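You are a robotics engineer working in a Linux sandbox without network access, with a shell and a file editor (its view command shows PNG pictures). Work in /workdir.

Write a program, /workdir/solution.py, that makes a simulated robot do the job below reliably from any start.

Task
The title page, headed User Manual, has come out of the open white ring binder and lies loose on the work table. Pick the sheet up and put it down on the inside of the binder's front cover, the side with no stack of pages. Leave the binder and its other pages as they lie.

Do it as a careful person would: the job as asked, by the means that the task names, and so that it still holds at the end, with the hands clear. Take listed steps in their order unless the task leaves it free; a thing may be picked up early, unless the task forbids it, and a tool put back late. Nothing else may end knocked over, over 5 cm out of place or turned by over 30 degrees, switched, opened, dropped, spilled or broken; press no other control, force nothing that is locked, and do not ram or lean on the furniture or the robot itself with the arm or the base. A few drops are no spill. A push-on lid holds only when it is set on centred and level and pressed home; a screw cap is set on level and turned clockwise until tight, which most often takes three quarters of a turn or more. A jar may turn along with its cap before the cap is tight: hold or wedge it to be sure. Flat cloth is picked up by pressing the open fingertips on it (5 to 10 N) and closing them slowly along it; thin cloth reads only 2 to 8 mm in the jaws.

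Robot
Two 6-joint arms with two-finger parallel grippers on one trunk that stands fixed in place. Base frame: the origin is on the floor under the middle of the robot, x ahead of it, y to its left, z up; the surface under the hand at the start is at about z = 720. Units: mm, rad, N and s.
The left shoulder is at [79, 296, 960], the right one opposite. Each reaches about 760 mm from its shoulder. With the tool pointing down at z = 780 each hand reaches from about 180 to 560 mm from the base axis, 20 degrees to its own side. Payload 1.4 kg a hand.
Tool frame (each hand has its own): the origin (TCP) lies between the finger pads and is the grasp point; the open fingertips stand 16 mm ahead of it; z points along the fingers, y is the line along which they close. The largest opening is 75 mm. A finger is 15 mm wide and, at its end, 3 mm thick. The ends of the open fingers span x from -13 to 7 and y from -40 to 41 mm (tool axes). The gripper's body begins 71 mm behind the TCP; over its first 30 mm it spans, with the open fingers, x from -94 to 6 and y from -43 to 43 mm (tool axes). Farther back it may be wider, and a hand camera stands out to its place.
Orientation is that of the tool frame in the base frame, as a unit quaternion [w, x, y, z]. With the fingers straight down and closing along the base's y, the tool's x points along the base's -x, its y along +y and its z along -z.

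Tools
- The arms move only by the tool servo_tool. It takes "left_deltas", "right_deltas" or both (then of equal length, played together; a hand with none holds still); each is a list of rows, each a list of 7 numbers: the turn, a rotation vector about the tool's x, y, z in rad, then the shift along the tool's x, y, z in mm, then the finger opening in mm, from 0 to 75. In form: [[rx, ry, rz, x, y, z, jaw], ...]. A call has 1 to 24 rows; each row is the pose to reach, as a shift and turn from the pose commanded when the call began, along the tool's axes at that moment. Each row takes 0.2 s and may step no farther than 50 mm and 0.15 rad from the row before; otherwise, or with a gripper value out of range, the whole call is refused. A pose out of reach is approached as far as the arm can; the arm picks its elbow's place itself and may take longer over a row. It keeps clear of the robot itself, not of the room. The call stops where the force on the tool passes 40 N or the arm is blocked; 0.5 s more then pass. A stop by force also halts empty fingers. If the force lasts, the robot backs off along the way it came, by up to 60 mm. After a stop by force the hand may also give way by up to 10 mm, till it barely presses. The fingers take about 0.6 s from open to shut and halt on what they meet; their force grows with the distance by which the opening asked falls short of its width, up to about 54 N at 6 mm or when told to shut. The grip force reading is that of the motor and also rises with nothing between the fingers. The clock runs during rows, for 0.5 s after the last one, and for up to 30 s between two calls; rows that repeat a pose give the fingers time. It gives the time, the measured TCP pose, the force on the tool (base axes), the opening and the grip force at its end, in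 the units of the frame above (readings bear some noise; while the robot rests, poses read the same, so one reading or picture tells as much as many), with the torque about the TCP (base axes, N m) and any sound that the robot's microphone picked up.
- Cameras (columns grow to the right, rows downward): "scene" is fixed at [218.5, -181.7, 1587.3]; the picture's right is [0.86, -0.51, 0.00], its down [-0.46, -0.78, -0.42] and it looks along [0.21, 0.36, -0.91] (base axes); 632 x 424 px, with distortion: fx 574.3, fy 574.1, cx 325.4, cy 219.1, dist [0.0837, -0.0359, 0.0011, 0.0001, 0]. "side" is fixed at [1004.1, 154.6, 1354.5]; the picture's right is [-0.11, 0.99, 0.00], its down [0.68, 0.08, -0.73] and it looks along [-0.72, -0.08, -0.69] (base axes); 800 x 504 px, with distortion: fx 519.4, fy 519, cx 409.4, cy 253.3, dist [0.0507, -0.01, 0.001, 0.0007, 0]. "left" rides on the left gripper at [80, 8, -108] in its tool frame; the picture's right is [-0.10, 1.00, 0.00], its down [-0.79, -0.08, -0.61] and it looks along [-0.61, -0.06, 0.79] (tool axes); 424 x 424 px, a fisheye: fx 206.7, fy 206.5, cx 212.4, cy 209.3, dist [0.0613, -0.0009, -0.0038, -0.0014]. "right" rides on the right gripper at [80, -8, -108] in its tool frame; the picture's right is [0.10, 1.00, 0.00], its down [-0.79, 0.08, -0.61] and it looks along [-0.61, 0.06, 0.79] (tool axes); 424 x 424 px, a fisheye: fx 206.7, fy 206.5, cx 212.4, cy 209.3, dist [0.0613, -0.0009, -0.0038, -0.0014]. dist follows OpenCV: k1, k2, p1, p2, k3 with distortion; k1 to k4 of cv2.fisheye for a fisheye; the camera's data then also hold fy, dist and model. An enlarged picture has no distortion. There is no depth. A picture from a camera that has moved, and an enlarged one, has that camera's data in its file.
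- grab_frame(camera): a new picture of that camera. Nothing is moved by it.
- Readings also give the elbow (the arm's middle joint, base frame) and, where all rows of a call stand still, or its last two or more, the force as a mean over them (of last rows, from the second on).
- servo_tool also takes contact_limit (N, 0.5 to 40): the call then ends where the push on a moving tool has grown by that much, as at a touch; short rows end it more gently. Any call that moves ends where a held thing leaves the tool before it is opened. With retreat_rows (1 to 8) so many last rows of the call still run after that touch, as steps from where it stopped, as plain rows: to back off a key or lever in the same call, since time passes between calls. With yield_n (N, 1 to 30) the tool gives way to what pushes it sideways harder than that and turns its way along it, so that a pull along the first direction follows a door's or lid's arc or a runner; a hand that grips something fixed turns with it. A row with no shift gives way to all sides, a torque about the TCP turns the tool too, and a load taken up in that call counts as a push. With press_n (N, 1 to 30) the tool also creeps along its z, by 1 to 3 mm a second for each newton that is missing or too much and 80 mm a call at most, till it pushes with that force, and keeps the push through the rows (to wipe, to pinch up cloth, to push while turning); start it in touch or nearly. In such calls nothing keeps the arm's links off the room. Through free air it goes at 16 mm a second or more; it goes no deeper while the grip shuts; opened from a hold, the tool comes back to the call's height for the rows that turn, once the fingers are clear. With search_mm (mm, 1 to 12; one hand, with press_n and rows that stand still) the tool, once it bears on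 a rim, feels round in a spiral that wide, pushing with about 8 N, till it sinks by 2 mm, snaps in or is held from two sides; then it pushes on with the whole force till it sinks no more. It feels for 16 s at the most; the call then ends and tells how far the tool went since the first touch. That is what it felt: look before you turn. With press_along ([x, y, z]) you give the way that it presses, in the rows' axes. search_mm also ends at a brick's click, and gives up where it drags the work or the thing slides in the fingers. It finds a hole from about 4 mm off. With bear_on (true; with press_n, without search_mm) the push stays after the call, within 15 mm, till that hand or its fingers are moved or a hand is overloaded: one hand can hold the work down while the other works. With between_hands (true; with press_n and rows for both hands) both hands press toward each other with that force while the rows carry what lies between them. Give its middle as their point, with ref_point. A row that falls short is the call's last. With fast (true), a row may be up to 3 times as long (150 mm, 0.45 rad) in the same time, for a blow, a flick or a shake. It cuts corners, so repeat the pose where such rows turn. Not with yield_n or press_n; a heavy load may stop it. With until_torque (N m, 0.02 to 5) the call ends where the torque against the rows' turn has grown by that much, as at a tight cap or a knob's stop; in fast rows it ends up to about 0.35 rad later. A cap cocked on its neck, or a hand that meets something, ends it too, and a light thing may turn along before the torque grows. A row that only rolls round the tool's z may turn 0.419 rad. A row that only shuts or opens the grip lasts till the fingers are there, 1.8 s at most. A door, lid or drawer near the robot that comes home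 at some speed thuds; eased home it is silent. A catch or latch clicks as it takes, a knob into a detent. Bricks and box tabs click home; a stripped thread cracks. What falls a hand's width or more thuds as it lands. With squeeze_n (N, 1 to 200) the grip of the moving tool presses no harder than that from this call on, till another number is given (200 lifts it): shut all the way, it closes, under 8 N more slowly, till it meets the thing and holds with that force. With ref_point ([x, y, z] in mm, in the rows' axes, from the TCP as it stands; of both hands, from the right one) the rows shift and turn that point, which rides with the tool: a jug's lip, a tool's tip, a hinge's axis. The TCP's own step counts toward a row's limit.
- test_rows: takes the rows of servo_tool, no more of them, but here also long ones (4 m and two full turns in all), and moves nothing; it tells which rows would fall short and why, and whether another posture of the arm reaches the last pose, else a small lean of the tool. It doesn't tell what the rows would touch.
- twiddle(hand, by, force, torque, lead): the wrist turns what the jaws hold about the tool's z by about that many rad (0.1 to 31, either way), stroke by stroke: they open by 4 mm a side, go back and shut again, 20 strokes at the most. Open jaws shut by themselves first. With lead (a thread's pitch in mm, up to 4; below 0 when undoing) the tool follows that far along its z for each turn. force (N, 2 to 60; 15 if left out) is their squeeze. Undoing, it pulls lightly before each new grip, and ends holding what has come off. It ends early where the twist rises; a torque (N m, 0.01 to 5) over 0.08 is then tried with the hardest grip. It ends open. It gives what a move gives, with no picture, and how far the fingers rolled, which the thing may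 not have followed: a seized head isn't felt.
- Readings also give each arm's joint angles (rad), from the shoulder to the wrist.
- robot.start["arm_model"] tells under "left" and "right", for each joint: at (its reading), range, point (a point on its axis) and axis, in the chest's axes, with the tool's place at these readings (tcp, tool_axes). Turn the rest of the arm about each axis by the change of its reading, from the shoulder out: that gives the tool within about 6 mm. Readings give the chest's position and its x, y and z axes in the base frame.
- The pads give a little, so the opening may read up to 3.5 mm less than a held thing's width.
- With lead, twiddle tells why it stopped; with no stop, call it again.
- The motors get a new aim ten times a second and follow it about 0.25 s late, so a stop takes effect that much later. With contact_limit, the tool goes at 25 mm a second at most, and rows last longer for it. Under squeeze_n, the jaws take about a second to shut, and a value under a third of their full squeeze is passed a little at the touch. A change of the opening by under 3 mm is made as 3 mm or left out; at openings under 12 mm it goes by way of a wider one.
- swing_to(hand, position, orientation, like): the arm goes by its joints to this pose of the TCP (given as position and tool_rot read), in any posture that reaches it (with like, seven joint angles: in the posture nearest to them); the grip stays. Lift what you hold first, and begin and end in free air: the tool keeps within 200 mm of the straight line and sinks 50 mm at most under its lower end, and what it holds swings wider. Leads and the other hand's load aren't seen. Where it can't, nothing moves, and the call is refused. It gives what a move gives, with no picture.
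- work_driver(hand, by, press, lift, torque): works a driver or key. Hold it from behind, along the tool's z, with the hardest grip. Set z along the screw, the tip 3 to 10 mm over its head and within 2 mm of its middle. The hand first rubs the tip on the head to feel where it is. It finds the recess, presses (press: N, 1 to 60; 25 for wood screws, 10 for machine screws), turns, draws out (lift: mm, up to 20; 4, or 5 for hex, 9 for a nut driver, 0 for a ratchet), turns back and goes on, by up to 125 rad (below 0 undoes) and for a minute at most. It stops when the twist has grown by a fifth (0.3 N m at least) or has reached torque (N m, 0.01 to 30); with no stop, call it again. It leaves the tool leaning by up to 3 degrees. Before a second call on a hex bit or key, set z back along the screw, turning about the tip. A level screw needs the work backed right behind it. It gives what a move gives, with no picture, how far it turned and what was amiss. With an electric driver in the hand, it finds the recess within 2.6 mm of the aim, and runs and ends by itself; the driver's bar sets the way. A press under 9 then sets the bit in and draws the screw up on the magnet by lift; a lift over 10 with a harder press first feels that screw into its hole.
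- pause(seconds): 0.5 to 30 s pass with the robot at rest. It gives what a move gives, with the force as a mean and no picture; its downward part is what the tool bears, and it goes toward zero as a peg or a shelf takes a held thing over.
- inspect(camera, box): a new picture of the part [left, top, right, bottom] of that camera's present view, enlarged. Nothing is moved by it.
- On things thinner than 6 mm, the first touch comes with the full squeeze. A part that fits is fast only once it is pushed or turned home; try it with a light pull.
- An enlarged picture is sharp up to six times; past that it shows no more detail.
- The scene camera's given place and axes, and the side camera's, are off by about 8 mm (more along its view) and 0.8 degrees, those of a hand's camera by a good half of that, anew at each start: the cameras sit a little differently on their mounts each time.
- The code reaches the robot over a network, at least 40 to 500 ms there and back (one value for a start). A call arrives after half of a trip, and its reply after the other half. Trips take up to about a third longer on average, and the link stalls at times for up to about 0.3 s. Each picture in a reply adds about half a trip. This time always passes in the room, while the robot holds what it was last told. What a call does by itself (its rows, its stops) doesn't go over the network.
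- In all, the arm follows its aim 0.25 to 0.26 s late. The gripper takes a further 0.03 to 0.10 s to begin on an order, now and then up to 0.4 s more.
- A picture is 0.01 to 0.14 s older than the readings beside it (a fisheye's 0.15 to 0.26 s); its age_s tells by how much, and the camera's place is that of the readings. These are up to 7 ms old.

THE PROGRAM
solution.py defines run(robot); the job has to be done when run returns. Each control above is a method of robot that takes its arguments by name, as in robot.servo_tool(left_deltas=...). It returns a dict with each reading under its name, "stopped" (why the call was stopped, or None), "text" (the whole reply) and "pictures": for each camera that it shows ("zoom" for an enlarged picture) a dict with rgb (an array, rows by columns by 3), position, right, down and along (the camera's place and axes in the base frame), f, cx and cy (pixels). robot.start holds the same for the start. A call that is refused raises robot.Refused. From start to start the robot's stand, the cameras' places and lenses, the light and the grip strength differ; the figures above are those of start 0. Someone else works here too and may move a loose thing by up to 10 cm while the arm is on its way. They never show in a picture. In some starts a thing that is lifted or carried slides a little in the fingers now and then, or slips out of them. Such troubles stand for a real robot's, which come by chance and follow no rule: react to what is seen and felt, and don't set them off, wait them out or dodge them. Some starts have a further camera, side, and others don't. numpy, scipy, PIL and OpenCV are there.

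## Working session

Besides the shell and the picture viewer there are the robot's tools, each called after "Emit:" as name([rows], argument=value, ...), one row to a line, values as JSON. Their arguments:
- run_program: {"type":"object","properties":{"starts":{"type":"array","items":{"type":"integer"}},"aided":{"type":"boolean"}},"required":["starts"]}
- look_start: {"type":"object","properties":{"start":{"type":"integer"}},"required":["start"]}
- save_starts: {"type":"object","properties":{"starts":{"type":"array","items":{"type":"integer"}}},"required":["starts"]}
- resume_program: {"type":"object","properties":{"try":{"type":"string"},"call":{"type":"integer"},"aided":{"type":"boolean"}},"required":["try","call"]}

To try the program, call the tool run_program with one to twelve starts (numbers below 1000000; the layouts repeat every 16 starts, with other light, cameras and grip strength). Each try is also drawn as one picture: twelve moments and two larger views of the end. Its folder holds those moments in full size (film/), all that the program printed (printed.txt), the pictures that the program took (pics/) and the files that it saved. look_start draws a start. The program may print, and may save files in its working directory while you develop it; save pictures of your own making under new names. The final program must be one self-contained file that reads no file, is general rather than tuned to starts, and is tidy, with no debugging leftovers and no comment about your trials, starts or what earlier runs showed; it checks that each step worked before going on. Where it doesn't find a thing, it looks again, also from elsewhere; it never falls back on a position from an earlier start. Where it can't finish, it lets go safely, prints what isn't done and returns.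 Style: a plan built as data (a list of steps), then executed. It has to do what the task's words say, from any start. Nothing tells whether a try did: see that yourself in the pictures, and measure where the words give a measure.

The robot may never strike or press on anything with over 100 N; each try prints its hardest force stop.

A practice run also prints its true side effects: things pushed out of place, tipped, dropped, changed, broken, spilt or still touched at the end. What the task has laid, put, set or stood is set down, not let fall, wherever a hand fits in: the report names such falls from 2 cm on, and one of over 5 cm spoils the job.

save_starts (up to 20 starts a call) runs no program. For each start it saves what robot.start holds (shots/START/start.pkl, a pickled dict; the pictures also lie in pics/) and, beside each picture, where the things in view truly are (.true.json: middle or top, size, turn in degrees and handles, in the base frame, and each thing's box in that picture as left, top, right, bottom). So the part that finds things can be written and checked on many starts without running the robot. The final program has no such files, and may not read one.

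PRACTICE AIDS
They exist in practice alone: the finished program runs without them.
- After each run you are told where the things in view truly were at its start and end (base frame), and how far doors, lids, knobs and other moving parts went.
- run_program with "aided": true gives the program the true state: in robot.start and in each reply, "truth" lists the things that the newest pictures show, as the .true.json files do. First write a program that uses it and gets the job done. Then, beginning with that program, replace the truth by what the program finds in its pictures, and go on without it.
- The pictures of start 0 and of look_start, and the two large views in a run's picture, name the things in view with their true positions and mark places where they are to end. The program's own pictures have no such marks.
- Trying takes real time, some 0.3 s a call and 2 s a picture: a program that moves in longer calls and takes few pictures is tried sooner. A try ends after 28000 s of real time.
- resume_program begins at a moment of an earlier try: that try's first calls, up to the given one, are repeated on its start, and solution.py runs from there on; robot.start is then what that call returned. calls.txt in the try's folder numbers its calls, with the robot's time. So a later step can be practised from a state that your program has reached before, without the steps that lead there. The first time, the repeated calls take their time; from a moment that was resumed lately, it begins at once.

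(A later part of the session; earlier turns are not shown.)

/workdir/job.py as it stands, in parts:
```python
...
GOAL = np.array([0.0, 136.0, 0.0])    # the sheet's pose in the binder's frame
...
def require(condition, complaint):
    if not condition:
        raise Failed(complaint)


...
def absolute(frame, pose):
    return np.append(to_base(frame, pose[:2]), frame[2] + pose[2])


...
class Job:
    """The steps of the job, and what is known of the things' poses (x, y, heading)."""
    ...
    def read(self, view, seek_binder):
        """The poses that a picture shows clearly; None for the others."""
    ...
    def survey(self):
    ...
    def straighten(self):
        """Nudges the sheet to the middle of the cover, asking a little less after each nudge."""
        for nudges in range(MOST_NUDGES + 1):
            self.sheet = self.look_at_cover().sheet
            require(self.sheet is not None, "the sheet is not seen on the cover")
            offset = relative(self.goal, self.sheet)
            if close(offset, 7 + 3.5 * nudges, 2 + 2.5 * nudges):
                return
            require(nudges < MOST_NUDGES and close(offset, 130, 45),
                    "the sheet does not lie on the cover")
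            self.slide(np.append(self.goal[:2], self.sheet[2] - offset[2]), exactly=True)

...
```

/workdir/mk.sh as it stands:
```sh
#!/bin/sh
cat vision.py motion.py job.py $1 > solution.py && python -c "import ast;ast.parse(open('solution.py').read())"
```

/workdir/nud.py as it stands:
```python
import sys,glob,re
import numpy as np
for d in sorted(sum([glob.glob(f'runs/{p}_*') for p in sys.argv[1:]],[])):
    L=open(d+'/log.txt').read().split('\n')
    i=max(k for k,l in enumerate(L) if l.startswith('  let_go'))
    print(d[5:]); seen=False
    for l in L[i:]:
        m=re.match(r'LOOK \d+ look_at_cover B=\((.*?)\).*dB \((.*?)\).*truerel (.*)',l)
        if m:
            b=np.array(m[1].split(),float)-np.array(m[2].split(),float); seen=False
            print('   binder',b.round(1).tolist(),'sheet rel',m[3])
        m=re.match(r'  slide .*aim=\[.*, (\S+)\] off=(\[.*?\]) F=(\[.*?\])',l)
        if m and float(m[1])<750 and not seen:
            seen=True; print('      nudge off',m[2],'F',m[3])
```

Emit:
run_program(starts=[101,31009,204817,777001], aided=true)

```text
start 101: the program ran to its end; ended at 176 s after 106 calls; force stops 0; side effects: none; picture: runs/026_start101/film.png
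truly, at the start (base frame, mm): user manual page middle [651.0, 168.0, 720.0], its own corners [[502.0, 253.0, 720.0], [524.0, 38.0, 720.0], [801.0, 67.0, 720.0], [779.0, 282.0, 720.0]], 100% lying open; open front cover of the binder top [288.0, 118.0, 723.0], turned 96.0 degrees; binder ring half middle [301.0, -17.0, 743.0], turned to -0.0 degrees (shut 0.0, open 20.0); binder ring half middle [299.0, 4.0, 743.0], turned to -0.0 degrees (shut 0.0, open 20.0); ring binder middle [300.0, -6.0, 724.0], turned 96.0 degrees; binder front cover middle [287.0, 136.0, 721.0], turned to 0.0 degrees (shut 97.0, open 0.0); important information page middle [309.0, -108.0, 727.0], its own corners [[161.0, -21.0, 732.0], [181.0, -236.0, 725.0], [459.0, -211.0, 725.0], [439.0, 4.0, 732.0]], 100% lying open; setting up page middle [311.0, -107.0, 726.0], its own corners [[162.0, -22.0, 731.0], [183.0, -237.0, 725.0], [461.0, -209.0, 725.0], [440.0, 6.0, 731.0]], 100% lying open; daily checks page middle [310.0, -107.0, 726.0], its own corners [[162.0, -21.0, 731.0], [183.0, -236.0, 724.0], [460.0, -209.0, 724.0], [440.0, 5.0, 731.0]], 100% lying open; service record page middle [309.0, -107.0, 725.0], its own corners [[162.0, -20.0, 731.0], [181.0, -235.0, 724.0], [459.0, -210.0, 724.0], [439.0, 5.0, 730.0]], 100% lying open; spare parts page middle [311.0, -107.0, 725.0], its own corners [[162.0, -22.0, 730.0], [184.0, -237.0, 724.0], [462.0, -208.0, 724.0], [440.0, 7.0, 730.0]], 100% lying open; fault log page middle [310.0, -107.0, 725.0], its own corners [[161.0, -20.0, 729.0], [181.0, -235.0, 724.0], [459.0, -210.0, 724.0], [439.0, 5.0, 729.0]], 100% lying open; ring lever middle [154.0, -21.0, 731.0], turned to -0.0 degrees (shut 0.0, open 40.0); binder back cover middle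 [314.0, -149.0, 721.0], turned to 0.0 degrees (shut 97.0, open 0.0); ring lever middle [447.0, 8.0, 731.0], turned to -0.0 degrees (shut 0.0, open 40.0); ballpoint pen middle [588.0, -205.0, 725.0], turned 41.0 degrees
truly, at the end (base frame, mm): user manual page middle [280.0, 135.0, 723.0], its own corners [[129.0, 216.0, 723.0], [157.0, 2.0, 723.0], [433.0, 38.0, 723.0], [405.0, 252.0, 723.0]], 100% lying open; open front cover of the binder top [285.0, 116.0, 723.0], turned 96.0 degrees; binder front cover middle [283.0, 134.0, 721.0], turned to 0.0 degrees (shut 97.0, open 0.0); eraser middle [450.0, -550.0, 726.0], turned 90.0 degrees; binder back cover middle [313.0, -151.0, 721.0], turned to 0.0 degrees (shut 97.0, open 0.0); important information page middle [308.0, -110.0, 727.0], its own corners [[159.0, -24.0, 731.0], [180.0, -239.0, 726.0], [458.0, -211.0, 725.0], [437.0, 3.0, 731.0]], 100% lying open; setting up page middle [309.0, -109.0, 726.0], its own corners [[160.0, -25.0, 731.0], [183.0, -240.0, 725.0], [460.0, -209.0, 725.0], [437.0, 5.0, 731.0]], 100% lying open; service record page middle [308.0, -109.0, 725.0], its own corners [[159.0, -24.0, 730.0], [180.0, -238.0, 724.0], [458.0, -211.0, 724.0], [437.0, 4.0, 730.0]], 100% lying open; binder ring half middle [297.0, 2.0, 743.0], turned to -0.0 degrees (shut 0.0, open 20.0); spare parts page middle [309.0, -109.0, 725.0], its own corners [[160.0, -25.0, 729.0], [184.0, -239.0, 724.0], [461.0, -209.0, 724.0], [437.0, 6.0, 730.0]], 100% lying open; ring lever middle [444.0, 7.0, 731.0], turned to -0.0 degrees (shut 0.0, open 40.0); binder ring half middle [299.0, -19.0, 743.0], turned to -0.0 degrees (shut 0.0, open 20.0); ring binder middle [298.0, -9.0, 724.0], turned 96.0 degrees; highlighter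 middle [605.0, -550.0, 728.0], turned 90.0 degrees
truly, parts that move: binder ring half turns from 0 (shut) to 20 (open) degrees: -0 at the start, -0 to -0 on the way, -0 at the end; binder ring half turns from 0 (shut) to 20 (open) degrees: -0 at the start, -0 to -0 on the way, -0 at the end; binder front cover turns from 97 (shut) to 0 (open) degrees: 0 at the start, 0 to 0 on the way, 0 at the end; ring lever turns from 0 (shut) to 40 (open) degrees: -0 at the start, -0 to -0 on the way, -0 at the end; binder back cover turns from 97 (shut) to 0 (open) degrees: 0 at the start, 0 to 0 on the way, 0 at the end; ring lever turns from 0 (shut) to 40 (open) degrees: -0 at the start, -0 to -0 on the way, -0 at the end; ring lever turns from 0 (shut) to 40 (open) degrees: -0 at the start, -0 to -0 on the way, -0 at the end; binder ring half turns from 0 (shut) to 20 (open) degrees: -0 at the start, -0 to -0 on the way, -0 at the end
The title page lies on the inside of the front cover.

start 31009: the program ran to its end; ended at 198 s after 106 calls; force stops 0; side effects: none; picture: runs/026_start31009/film.png
truly, at the start (base frame, mm): user manual page middle [651.0, 168.0, 720.0], its own corners [[502.0, 253.0, 720.0], [524.0, 38.0, 720.0], [801.0, 67.0, 720.0], [779.0, 282.0, 720.0]], 100% lying open; open front cover of the binder top [288.0, 118.0, 723.0], turned 96.0 degrees; binder ring half middle [301.0, -17.0, 743.0], turned to -0.0 degrees (shut 0.0, open 20.0); binder ring half middle [299.0, 4.0, 743.0], turned to -0.0 degrees (shut 0.0, open 20.0); ring binder middle [300.0, -7.0, 724.0], turned 96.0 degrees; important information page middle [309.0, -108.0, 727.0], its own corners [[161.0, -21.0, 732.0], [181.0, -236.0, 725.0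], [458.0, -211.0, 725.0], [439.0, 4.0, 732.0]], 100% lying open; setting up page middle [311.0, -108.0, 726.0], its own corners [[162.0, -22.0, 731.0], [183.0, -237.0, 725.0], [461.0, -209.0, 725.0], [440.0, 6.0, 731.0]], 100% lying open; daily checks page middle [310.0, -107.0, 726.0], its own corners [[162.0, -22.0, 731.0], [183.0, -236.0, 724.0], [460.0, -209.0, 724.0], [440.0, 5.0, 731.0]], 100% lying open; service record page middle [309.0, -107.0, 725.0], its own corners [[161.0, -21.0, 731.0], [181.0, -235.0, 724.0], [459.0, -210.0, 724.0], [439.0, 5.0, 730.0]], 100% lying open; spare parts page middle [311.0, -107.0, 725.0], its own corners [[162.0, -22.0, 730.0], [184.0, -237.0, 724.0], [462.0, -208.0, 724.0], [440.0, 6.0, 730.0]], 100% lying open; fault log page middle [309.0, -107.0, 725.0], its own corners [[161.0, -21.0, 729.0], [181.0, -235.0, 724.0], [459.0, -210.0, 724.0], [439.0, 5.0, 729.0]], 100% lying open; ring lever middle [154.0, -21.0, 731.0], turned to -0.0 degrees (shut 0.0, open 40.0); binder back cover middle [314.0, -149.0, 721.0], turned to 0.0 degrees (shut 97.0, open 0.0); binder front cover middle [287.0, 136.0, 721.0], turned to 0.0 degrees (shut 97.0, open 0.0); ring lever middle [447.0, 8.0, 731.0], turned to -0.0 degrees (shut 0.0, open 40.0); ballpoint pen middle [588.0, -205.0, 725.0], turned 41.0 degrees
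truly, at the end (base frame, mm): user manual page middle [281.0, 140.0, 723.0], its own corners [[138.0, 235.0, 723.0], [146.0, 19.0, 723.0], [424.0, 28.0, 723.0], [417.0, 244.0, 723.0]], 100% lying open; open front cover of the binder top [286.0, 116.0, 723.0], turned 96.0 degrees; binder front cover middle [284.0, 134.0, 721.0], turned to 0.0 degrees (shut 97.0, open 0.0); eraser middle [450.0, -550.0, 726.0], turned 90.0 degrees; binder back cover middle [314.0, -151.0, 721.0], turned to 0.0 degrees (shut 97.0, open 0.0); important information page middle [308.0, -109.0, 727.0], its own corners [[160.0, -23.0, 731.0], [180.0, -237.0, 726.0], [458.0, -211.0, 725.0], [438.0, 4.0, 731.0]], 100% lying open; setting up page middle [310.0, -109.0, 726.0], its own corners [[161.0, -24.0, 730.0], [183.0, -238.0, 725.0], [461.0, -209.0, 725.0], [438.0, 5.0, 731.0]], 100% lying open; daily checks page middle [310.0, -109.0, 726.0], its own corners [[161.0, -23.0, 730.0], [183.0, -238.0, 724.0], [460.0, -210.0, 724.0], [438.0, 5.0, 731.0]], 100% lying open; service record page middle [309.0, -109.0, 725.0], its own corners [[160.0, -22.0, 730.0], [181.0, -237.0, 724.0], [458.0, -211.0, 724.0], [438.0, 4.0, 730.0]], 100% lying open; spare parts page middle [310.0, -108.0, 725.0], its own corners [[161.0, -24.0, 729.0], [184.0, -238.0, 724.0], [461.0, -208.0, 724.0], [438.0, 6.0, 730.0]], 100% lying open; binder ring half middle [298.0, 3.0, 743.0], turned to -0.0 degrees (shut 0.0, open 20.0); binder ring half middle [300.0, -19.0, 743.0], turned to -0.0 degrees (shut 0.0, open 20.0); ring lever middle [446.0, 7.0, 731.0], turned to -0.0 degrees (shut 0.0, open 40.0); ring binder middle [299.0, -8.0, 724.0], turned 96.0 degrees; highlighter middle [605.0, -550.0, 728.0], turned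 90.0 degrees
truly, parts that move: binder ring half turns from 0 (shut) to 20 (open) degrees: -0 at the start, -0 to -0 on the way, -0 at the end; binder ring half turns from 0 (shut) to 20 (open) degrees: -0 at the start, -0 to -0 on the way, -0 at the end; ring lever turns from 0 (shut) to 40 (open) degrees: -0 at the start, -0 to -0 on the way, -0 at the end; binder back cover turns from 97 (shut) to 0 (open) degrees: 0 at the start, 0 to 0 on the way, 0 at the end; binder front cover turns from 97 (shut) to 0 (open) degrees: 0 at the start, 0 to 0 on the way, 0 at the end; ring lever turns from 0 (shut) to 40 (open) degrees: -0 at the start, -0 to -0 on the way, -0 at the end; pen button slides from 0 (shut) to 6 (open) mm: -0 at the start, -0 to -0 on the way, -0 at the end; ring lever turns from 0 (shut) to 40 (open) degrees: -0 at the start, -0 to -0 on the way, -0 at the end
The title page lies on the inside of the front cover.

start 204817: the program ran to its end; ended at 193 s after 117 calls; force stops 0; side effects: none; picture: runs/026_start204817/film.png
truly, at the start (base frame, mm): user manual page middle [651.0, 168.0, 720.0], its own corners [[502.0, 253.0, 720.0], [524.0, 38.0, 720.0], [801.0, 67.0, 720.0], [779.0, 282.0, 720.0]], 100% lying open; open front cover of the binder top [288.0, 118.0, 723.0], turned 96.0 degrees; binder ring half middle [301.0, -17.0, 743.0], turned to -0.0 degrees (shut 0.0, open 20.0); binder ring half middle [299.0, 4.0, 743.0], turned to -0.0 degrees (shut 0.0, open 20.0); important information page middle [309.0, -108.0, 727.0], its own corners [[161.0, -21.0, 732.0], [181.0, -236.0, 725.0], [458.0, -211.0, 725.0], [439.0, 4.0, 732.0]], 100% lying open; setting up page middle [311.0, -108.0, 726.0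], its own corners [[162.0, -22.0, 731.0], [183.0, -237.0, 725.0], [461.0, -209.0, 725.0], [440.0, 6.0, 731.0]], 100% lying open; daily checks page middle [310.0, -107.0, 726.0], its own corners [[162.0, -22.0, 731.0], [183.0, -236.0, 724.0], [460.0, -209.0, 724.0], [440.0, 5.0, 731.0]], 100% lying open; service record page middle [309.0, -107.0, 725.0], its own corners [[161.0, -21.0, 731.0], [181.0, -235.0, 724.0], [459.0, -210.0, 724.0], [439.0, 5.0, 730.0]], 100% lying open; spare parts page middle [311.0, -107.0, 725.0], its own corners [[162.0, -22.0, 730.0], [184.0, -237.0, 724.0], [462.0, -208.0, 724.0], [440.0, 6.0, 730.0]], 100% lying open; fault log page middle [309.0, -107.0, 725.0], its own corners [[161.0, -21.0, 729.0], [181.0, -235.0, 724.0], [459.0, -210.0, 724.0], [439.0, 5.0, 729.0]], 100% lying open; warranty page middle [310.0, -107.0, 724.0], its own corners [[162.0, -21.0, 729.0], [182.0, -236.0, 723.0], [460.0, -209.0, 723.0], [439.0, 6.0, 729.0]], 100% lying open; ring binder middle [300.0, -7.0, 724.0], turned 96.0 degrees; binder back cover middle [314.0, -149.0, 721.0], turned to 0.0 degrees (shut 97.0, open 0.0); binder front cover middle [287.0, 136.0, 721.0], turned to 0.0 degrees (shut 97.0, open 0.0); ring lever middle [447.0, 8.0, 731.0], turned to -0.0 degrees (shut 0.0, open 40.0); ring lever middle [154.0, -21.0, 731.0], turned to -0.0 degrees (shut 0.0, open 40.0)
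truly, at the end (base frame, mm): user manual page middle [283.0, 140.0, 723.0], its own corners [[137.0, 230.0, 723.0], [151.0, 15.0, 723.0], [430.0, 34.0, 723.0], [415.0, 249.0, 723.0]], 100% lying open; open front cover of the binder top [288.0, 118.0, 723.0], turned 96.0 degrees; binder front cover middle [287.0, 136.0, 721.0], turned to 0.0 degrees (shut 97.0, open 0.0); eraser middle [450.0, -550.0, 726.0], turned 90.0 degrees; binder back cover middle [314.0, -149.0, 721.0], turned to 0.0 degrees (shut 97.0, open 0.0); important information page middle [309.0, -108.0, 727.0], its own corners [[161.0, -21.0, 732.0], [181.0, -236.0, 726.0], [458.0, -211.0, 725.0], [439.0, 4.0, 732.0]], 100% lying open; binder ring half middle [299.0, 4.0, 743.0], turned to -0.0 degrees (shut 0.0, open 20.0); setting up page middle [311.0, -108.0, 726.0], its own corners [[162.0, -22.0, 731.0], [183.0, -237.0, 725.0], [461.0, -209.0, 725.0], [440.0, 6.0, 732.0]], 100% lying open; service record page middle [309.0, -107.0, 726.0], its own corners [[161.0, -20.0, 731.0], [181.0, -235.0, 724.0], [459.0, -210.0, 724.0], [439.0, 5.0, 730.0]], 100% lying open; spare parts page middle [311.0, -107.0, 725.0], its own corners [[162.0, -22.0, 730.0], [184.0, -237.0, 724.0], [462.0, -208.0, 724.0], [440.0, 7.0, 730.0]], 100% lying open; warranty page middle [310.0, -107.0, 724.0], its own corners [[162.0, -21.0, 729.0], [182.0, -236.0, 723.0], [460.0, -209.0, 723.0], [439.0, 6.0, 729.0]], 100% lying open; binder ring half middle [301.0, -17.0, 743.0], turned to -0.0 degrees (shut 0.0, open 20.0); ring binder middle [300.0, -6.0, 724.0], turned 96.0 degrees; ring lever middle [447.0, 8.0, 731.0], turned to -0.0 degrees (shut 0.0, open 40.0); highlighter middle [605.0, -550.0, 728.0], turned 90.0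 degrees
truly, parts that move: binder ring half turns from 0 (shut) to 20 (open) degrees: -0 at the start, -0 to -0 on the way, -0 at the end; binder ring half turns from 0 (shut) to 20 (open) degrees: -0 at the start, -0 to -0 on the way, -0 at the end; binder back cover turns from 97 (shut) to 0 (open) degrees: 0 at the start, 0 to 0 on the way, 0 at the end; binder front cover turns from 97 (shut) to 0 (open) degrees: 0 at the start, 0 to 0 on the way, 0 at the end; ring lever turns from 0 (shut) to 40 (open) degrees: -0 at the start, -0 to -0 on the way, -0 at the end; ring lever turns from 0 (shut) to 40 (open) degrees: -0 at the start, -0 to -0 on the way, -0 at the end; ring lever turns from 0 (shut) to 40 (open) degrees: -0 at the start, -0 to -0 on the way, -0 at the end; pen button slides from 0 (shut) to 6 (open) mm: -0 at the start, -0 to -0 on the way, -0 at the end
The title page lies on the inside of the front cover.

start 777001: the program ran to its end; ended at 149 s after 97 calls; force stops 0; side effects: none; picture: runs/026_start777001/film.png
truly, at the start (base frame, mm): user manual page middle [651.0, 168.0, 720.0], its own corners [[502.0, 253.0, 720.0], [524.0, 38.0, 720.0], [801.0, 67.0, 720.0], [779.0, 282.0, 720.0]], 100% lying open; open front cover of the binder top [288.0, 118.0, 723.0], turned 96.0 degrees; binder ring half middle [301.0, -17.0, 743.0], turned to -0.0 degrees (shut 0.0, open 20.0); binder ring half middle [299.0, 4.0, 743.0], turned to -0.0 degrees (shut 0.0, open 20.0); ring binder middle [300.0, -7.0, 724.0], turned 96.0 degrees; important information page middle [309.0, -108.0, 727.0], its own corners [[161.0, -21.0, 732.0], [181.0, -236.0, 725.0], [458.0, -211.0, 725.0], [439.0, 4.0, 732.0]], 100%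 lying open; setting up page middle [311.0, -108.0, 726.0], its own corners [[162.0, -22.0, 731.0], [183.0, -237.0, 725.0], [461.0, -209.0, 725.0], [440.0, 6.0, 731.0]], 100% lying open; daily checks page middle [310.0, -107.0, 726.0], its own corners [[162.0, -22.0, 731.0], [183.0, -236.0, 724.0], [460.0, -209.0, 724.0], [440.0, 5.0, 731.0]], 100% lying open; service record page middle [309.0, -107.0, 725.0], its own corners [[161.0, -21.0, 731.0], [181.0, -235.0, 724.0], [459.0, -210.0, 724.0], [439.0, 5.0, 730.0]], 100% lying open; spare parts page middle [311.0, -107.0, 725.0], its own corners [[162.0, -22.0, 730.0], [184.0, -237.0, 724.0], [462.0, -208.0, 724.0], [440.0, 6.0, 730.0]], 100% lying open; fault log page middle [309.0, -107.0, 725.0], its own corners [[161.0, -21.0, 729.0], [181.0, -235.0, 724.0], [459.0, -210.0, 724.0], [439.0, 5.0, 729.0]], 100% lying open; warranty page middle [310.0, -107.0, 724.0], its own corners [[162.0, -21.0, 729.0], [182.0, -236.0, 723.0], [460.0, -209.0, 723.0], [439.0, 6.0, 729.0]], 100% lying open; binder back cover middle [314.0, -149.0, 721.0], turned to 0.0 degrees (shut 97.0, open 0.0); ring lever middle [447.0, 8.0, 731.0], turned to -0.0 degrees (shut 0.0, open 40.0); ring lever middle [154.0, -21.0, 731.0], turned to -0.0 degrees (shut 0.0, open 40.0); binder front cover middle [287.0, 136.0, 721.0], turned to 0.0 degrees (shut 97.0, open 0.0)
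truly, at the end (base frame, mm): user manual page middle [290.0, 136.0, 723.0], its own corners [[142.0, 221.0, 723.0], [163.0, 7.0, 723.0], [441.0, 34.0, 723.0], [419.0, 249.0, 723.0]], 100% lying open; open front cover of the binder top [288.0, 118.0, 723.0], turned 96.0 degrees; binder front cover middle [287.0, 136.0, 721.0], turned to 0.0 degrees (shut 97.0, open 0.0); eraser middle [450.0, -550.0, 726.0], turned 90.0 degrees; binder back cover middle [314.0, -149.0, 721.0], turned to 0.0 degrees (shut 97.0, open 0.0); important information page middle [309.0, -108.0, 727.0], its own corners [[161.0, -21.0, 732.0], [181.0, -236.0, 726.0], [458.0, -211.0, 725.0], [439.0, 4.0, 732.0]], 100% lying open; setting up page middle [311.0, -108.0, 726.0], its own corners [[162.0, -22.0, 731.0], [183.0, -237.0, 725.0], [461.0, -209.0, 725.0], [440.0, 6.0, 732.0]], 100% lying open; binder ring half middle [299.0, 4.0, 743.0], turned to -0.0 degrees (shut 0.0, open 20.0); spare parts page middle [311.0, -107.0, 725.0], its own corners [[162.0, -22.0, 730.0], [184.0, -237.0, 724.0], [462.0, -208.0, 724.0], [440.0, 6.0, 730.0]], 100% lying open; warranty page middle [310.0, -107.0, 724.0], its own corners [[162.0, -21.0, 729.0], [182.0, -236.0, 723.0], [460.0, -209.0, 723.0], [439.0, 6.0, 729.0]], 100% lying open; binder ring half middle [301.0, -17.0, 743.0], turned to -0.0 degrees (shut 0.0, open 20.0); ring binder middle [300.0, -7.0, 724.0], turned 96.0 degrees; ring lever middle [447.0, 8.0, 731.0], turned to -0.0 degrees (shut 0.0, open 40.0); highlighter middle [605.0, -550.0, 728.0], turned 90.0 degrees
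truly, parts that move: binder ring half turns from 0 (shut) to 20 (open) degrees: -0 at the start, -0 to -0 on the way, -0 at the end; binder ring half turns from 0 (shut) to 20 (open) degrees: -0 at the start, -0 to -0 on the way, -0 at the end; binder back cover turns from 97 (shut) to 0 (open) degrees: 0 at the start, 0 to 0 on the way, 0 at the end; ring lever turns from 0 (shut) to 40 (open) degrees: -0 at the start, -0 to -0 on the way, -0 at the end; ring lever turns from 0 (shut) to 40 (open) degrees: -0 at the start, -0 to -0 on the way, -0 at the end; binder front cover turns from 97 (shut) to 0 (open) degrees: 0 at the start, 0 to 0 on the way, 0 at the end; ring lever turns from 0 (shut) to 40 (open) degrees: -0 at the start, -0 to -0 on the way, -0 at the end; pen button slides from 0 (shut) to 6 (open) mm: -0 at the start, -0 to -0 on the way, -0 at the end
The title page lies on the inside of the front cover.
```

```bash
cd /workdir && python nud.py 026
```

```text
026_start101
   binder [300.0, -6.0, 5.6] sheet rel (38 148 0.6)
      nudge off [16.0, -0.0, 6.0] F [4.0, 0.0, 3.0]
   binder [298.0, -9.0, 5.6] sheet rel (7 144 -0.0)
      nudge off [7.0, 5.0, 6.0] F [4.0, 0.0, 5.0]
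   binder [298.0, -9.0, 5.6] sheet rel (-4 137 1.8)
026_start204817
   binder [300.0, -6.0, 5.6] sheet rel (31 146 0.4)
      nudge off [12.0, -2.0, 5.0] F [4.0, -2.0, 2.0]
   binder [300.0, -6.0, 5.6] sheet rel (-3 139 -1.7)
026_start31009
   binder [300.0, -7.0, 5.6] sheet rel (34 153 -0.6)
      nudge off [15.0, 1.0, 5.0] F [4.0, -1.0, 2.0]
   binder [299.0, -8.0, 5.6] sheet rel (8 144 -3.5)
      nudge off [9.0, 3.0, 5.0] F [3.0, 1.0, 5.0]
   binder [299.0, -8.0, 5.6] sheet rel (-4 141 -3.7)
026_start777001
   binder [300.0, -7.0, 5.6] sheet rel (41 151 -1.6)
      nudge off [14.0, -1.0, 7.0] F [4.0, -0.0, 4.0]
   binder [300.0, -7.0, 5.6] sheet rel (4 135 0.1)
```

```bash
cd /workdir && python - <<'EOF'
def sub(fn, pairs):
    s=open(fn).read()
    for a,b in pairs:
        assert s.count(a)==1,(fn,a,s.count(a))
        s=s.replace(a,b)
    open(fn,'w').write(s)
sub('job.py',[
('''            require(self.sheet is not None, "the sheet is not seen on the cover")
''','''            if self.sheet is None:
                self.survey()
                self.goal = absolute(self.binder, GOAL)
'''),
])
EOF
cat > blind.py <<'EOF'

_lac = Job.look_at_cover
def _lac2(self):
    s = _lac(self)
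    return s._replace(sheet=None)
Job.look_at_cover = _lac2
EOF
cat debug.py blind.py > /tmp/x.py; ./mk.sh /tmp/x.py; sed -n '/def straighten/,/# Before/p' job.py
```

```text
    def straighten(self):
        """Nudges the sheet to the middle of the cover, asking a little less after each nudge."""
        for nudges in range(MOST_NUDGES + 1):
            self.sheet = self.look_at_cover().sheet
            if self.sheet is None:
                self.survey()
                self.goal = absolute(self.binder, GOAL)
            offset = relative(self.goal, self.sheet)
            if close(offset, 7 + 3.5 * nudges, 2 + 2.5 * nudges):
                return
            require(nudges < MOST_NUDGES and close(offset, 130, 45),
                    "the sheet does not lie on the cover")
            self.slide(np.append(self.goal[:2], self.sheet[2] - offset[2]), exactly=True)

    # Before and after
```

Emit:
run_program(starts=[105], aided=true)

```text
start 105: the program ran to its end; ended at 189 s after 120 calls; force stops 0; side effects: none; picture: runs/027_start105/film.png
truly, at the start (base frame, mm): user manual page middle [651.0, 168.0, 720.0], its own corners [[502.0, 253.0, 720.0], [524.0, 38.0, 720.0], [801.0, 67.0, 720.0], [779.0, 282.0, 720.0]], 100% lying open; open front cover of the binder top [288.0, 118.0, 723.0], turned 96.0 degrees; binder ring half middle [301.0, -17.0, 743.0], turned to -0.0 degrees (shut 0.0, open 20.0); binder ring half middle [299.0, 4.0, 743.0], turned to -0.0 degrees (shut 0.0, open 20.0); ring binder middle [300.0, -6.0, 724.0], turned 96.0 degrees; binder front cover middle [287.0, 136.0, 721.0], turned to 0.0 degrees (shut 97.0, open 0.0); important information page middle [309.0, -108.0, 727.0], its own corners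 [[161.0, -21.0, 732.0], [181.0, -236.0, 725.0], [459.0, -211.0, 725.0], [439.0, 4.0, 732.0]], 100% lying open; setting up page middle [311.0, -107.0, 726.0], its own corners [[162.0, -22.0, 731.0], [183.0, -237.0, 725.0], [461.0, -209.0, 725.0], [440.0, 6.0, 731.0]], 100% lying open; daily checks page middle [310.0, -107.0, 726.0], its own corners [[162.0, -21.0, 731.0], [183.0, -236.0, 724.0], [460.0, -209.0, 724.0], [440.0, 5.0, 731.0]], 100% lying open; service record page middle [309.0, -107.0, 725.0], its own corners [[162.0, -20.0, 731.0], [181.0, -235.0, 724.0], [459.0, -210.0, 724.0], [439.0, 5.0, 730.0]], 100% lying open; spare parts page middle [311.0, -107.0, 725.0], its own corners [[162.0, -22.0, 730.0], [184.0, -237.0, 724.0], [462.0, -208.0, 724.0], [440.0, 7.0, 730.0]], 100% lying open; fault log page middle [310.0, -107.0, 725.0], its own corners [[161.0, -20.0, 729.0], [181.0, -235.0, 724.0], [459.0, -210.0, 724.0], [439.0, 5.0, 729.0]], 100% lying open; ring lever middle [154.0, -21.0, 731.0], turned to -0.0 degrees (shut 0.0, open 40.0); binder back cover middle [314.0, -149.0, 721.0], turned to 0.0 degrees (shut 97.0, open 0.0); ring lever middle [447.0, 8.0, 731.0], turned to -0.0 degrees (shut 0.0, open 40.0); ballpoint pen middle [588.0, -205.0, 725.0], turned 41.0 degrees
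truly, at the end (base frame, mm): user manual page middle [287.0, 139.0, 723.0], its own corners [[145.0, 235.0, 723.0], [151.0, 19.0, 723.0], [430.0, 28.0, 723.0], [424.0, 243.0, 723.0]], 100% lying open; open front cover of the binder top [288.0, 118.0, 723.0], turned 96.0 degrees; binder front cover middle [287.0, 136.0, 721.0], turned to 0.0 degrees (shut 97.0, open 0.0); eraser middle [450.0, -550.0, 726.0], turned 90.0 degrees; binder back cover middle [314.0, -149.0, 721.0], turned to 0.0 degrees (shut 97.0, open 0.0); important information page middle [309.0, -108.0, 727.0], its own corners [[161.0, -21.0, 732.0], [181.0, -236.0, 725.0], [459.0, -211.0, 725.0], [439.0, 4.0, 732.0]], 100% lying open; binder ring half middle [299.0, 4.0, 743.0], turned to -0.0 degrees (shut 0.0, open 20.0); setting up page middle [311.0, -107.0, 726.0], its own corners [[162.0, -22.0, 731.0], [183.0, -237.0, 725.0], [461.0, -209.0, 725.0], [440.0, 6.0, 732.0]], 100% lying open; service record page middle [309.0, -107.0, 726.0], its own corners [[162.0, -20.0, 731.0], [181.0, -235.0, 724.0], [459.0, -210.0, 724.0], [439.0, 5.0, 730.0]], 100% lying open; fault log page middle [310.0, -107.0, 725.0], its own corners [[161.0, -20.0, 729.0], [181.0, -235.0, 724.0], [459.0, -210.0, 724.0], [439.0, 5.0, 729.0]], 100% lying open; spare parts page middle [311.0, -107.0, 725.0], its own corners [[162.0, -22.0, 730.0], [184.0, -237.0, 724.0], [462.0, -208.0, 724.0], [440.0, 7.0, 730.0]], 100% lying open; binder ring half middle [301.0, -17.0, 743.0], turned to -0.0 degrees (shut 0.0, open 20.0); ring lever middle [447.0, 8.0, 731.0], turned to -0.0 degrees (shut 0.0, open 40.0); ring binder middle [300.0, -6.0, 724.0], turned 96.0 degrees; highlighter middle [605.0, -550.0, 728.0], turned 90.0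 degrees
truly, parts that move: binder ring half turns from 0 (shut) to 20 (open) degrees: -0 at the start, -0 to -0 on the way, -0 at the end; binder ring half turns from 0 (shut) to 20 (open) degrees: -0 at the start, -0 to -0 on the way, -0 at the end; binder front cover turns from 97 (shut) to 0 (open) degrees: 0 at the start, 0 to 0 on the way, 0 at the end; ring lever turns from 0 (shut) to 40 (open) degrees: -0 at the start, -0 to -0 on the way, -0 at the end; binder back cover turns from 97 (shut) to 0 (open) degrees: 0 at the start, 0 to 0 on the way, 0 at the end; ring lever turns from 0 (shut) to 40 (open) degrees: -0 at the start, -0 to -0 on the way, -0 at the end; pen button slides from 0 (shut) to 6 (open) mm: -0 at the start, -0 to -0 on the way, -0 at the end; ring lever turns from 0 (shut) to 40 (open) degrees: -0 at the start, -0 to -0 on the way, -0 at the end
The title page lies on the inside of the front cover.
```

```bash
cd /workdir && grep LOOK runs/027_start105/log.txt | tail -7 | sed 's/\[\[.*|/|/' | cut -c1-170; ./mk.sh && cp solution.py final_v3.py; grep -c "truth\|pickle\|open(" solution.py; awk 'length>100' solution.py; wc -l solution.py
```

```text
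LOOK 11 survey B=(309 -18 7.9) S=(316 139 6.4) rel=(29 155 -1.5) E=None | dB (9 -12 2.3) dS (0 -9 2.9) truerel (31 152 -2.1)
LOOK 12 slide B=(310 -18 7.6) S=(318 140 6.1) rel=(29 155 -1.6) E=None | dB (10 -12 2.0) dS (2 -8 2.6) truerel (31 152 -2.1)
LOOK 13 look_at_cover B=(307 -15 7.6) S=(296 124 2.1) rel=(7 139 -5.5) E=None | dB (7 -9 2.0) dS (1 -8 1.9) truerel (8 137 -5.4)
LOOK 14 survey B=(306 -17 8.2) S=(293 122 2.8) rel=(7 140 -5.4) E=None | dB (6 -11 2.6) dS (-1 -9 2.6) truerel (8 137 -5.4)
LOOK 15 slide B=(308 -16 8.0) S=(296 123 2.5) rel=(7 139 -5.4) E=None | dB (8 -10 2.4) dS (1 -9 2.3) truerel (8 137 -5.4)
LOOK 16 look_at_cover B=(307 -15 7.6) S=(289 124 3.7) rel=(1 140 -4.0) E=None | dB (7 -9 2.0) dS (1 -7 1.9) truerel (1 138 -3.9)
LOOK 17 survey B=(305 -17 8.4) S=(285 122 4.5) rel=(1 141 -3.9) E=None | dB (5 -11 2.8) dS (-2 -9 2.8) truerel (1 138 -3.9)
0
791 solution.py
```

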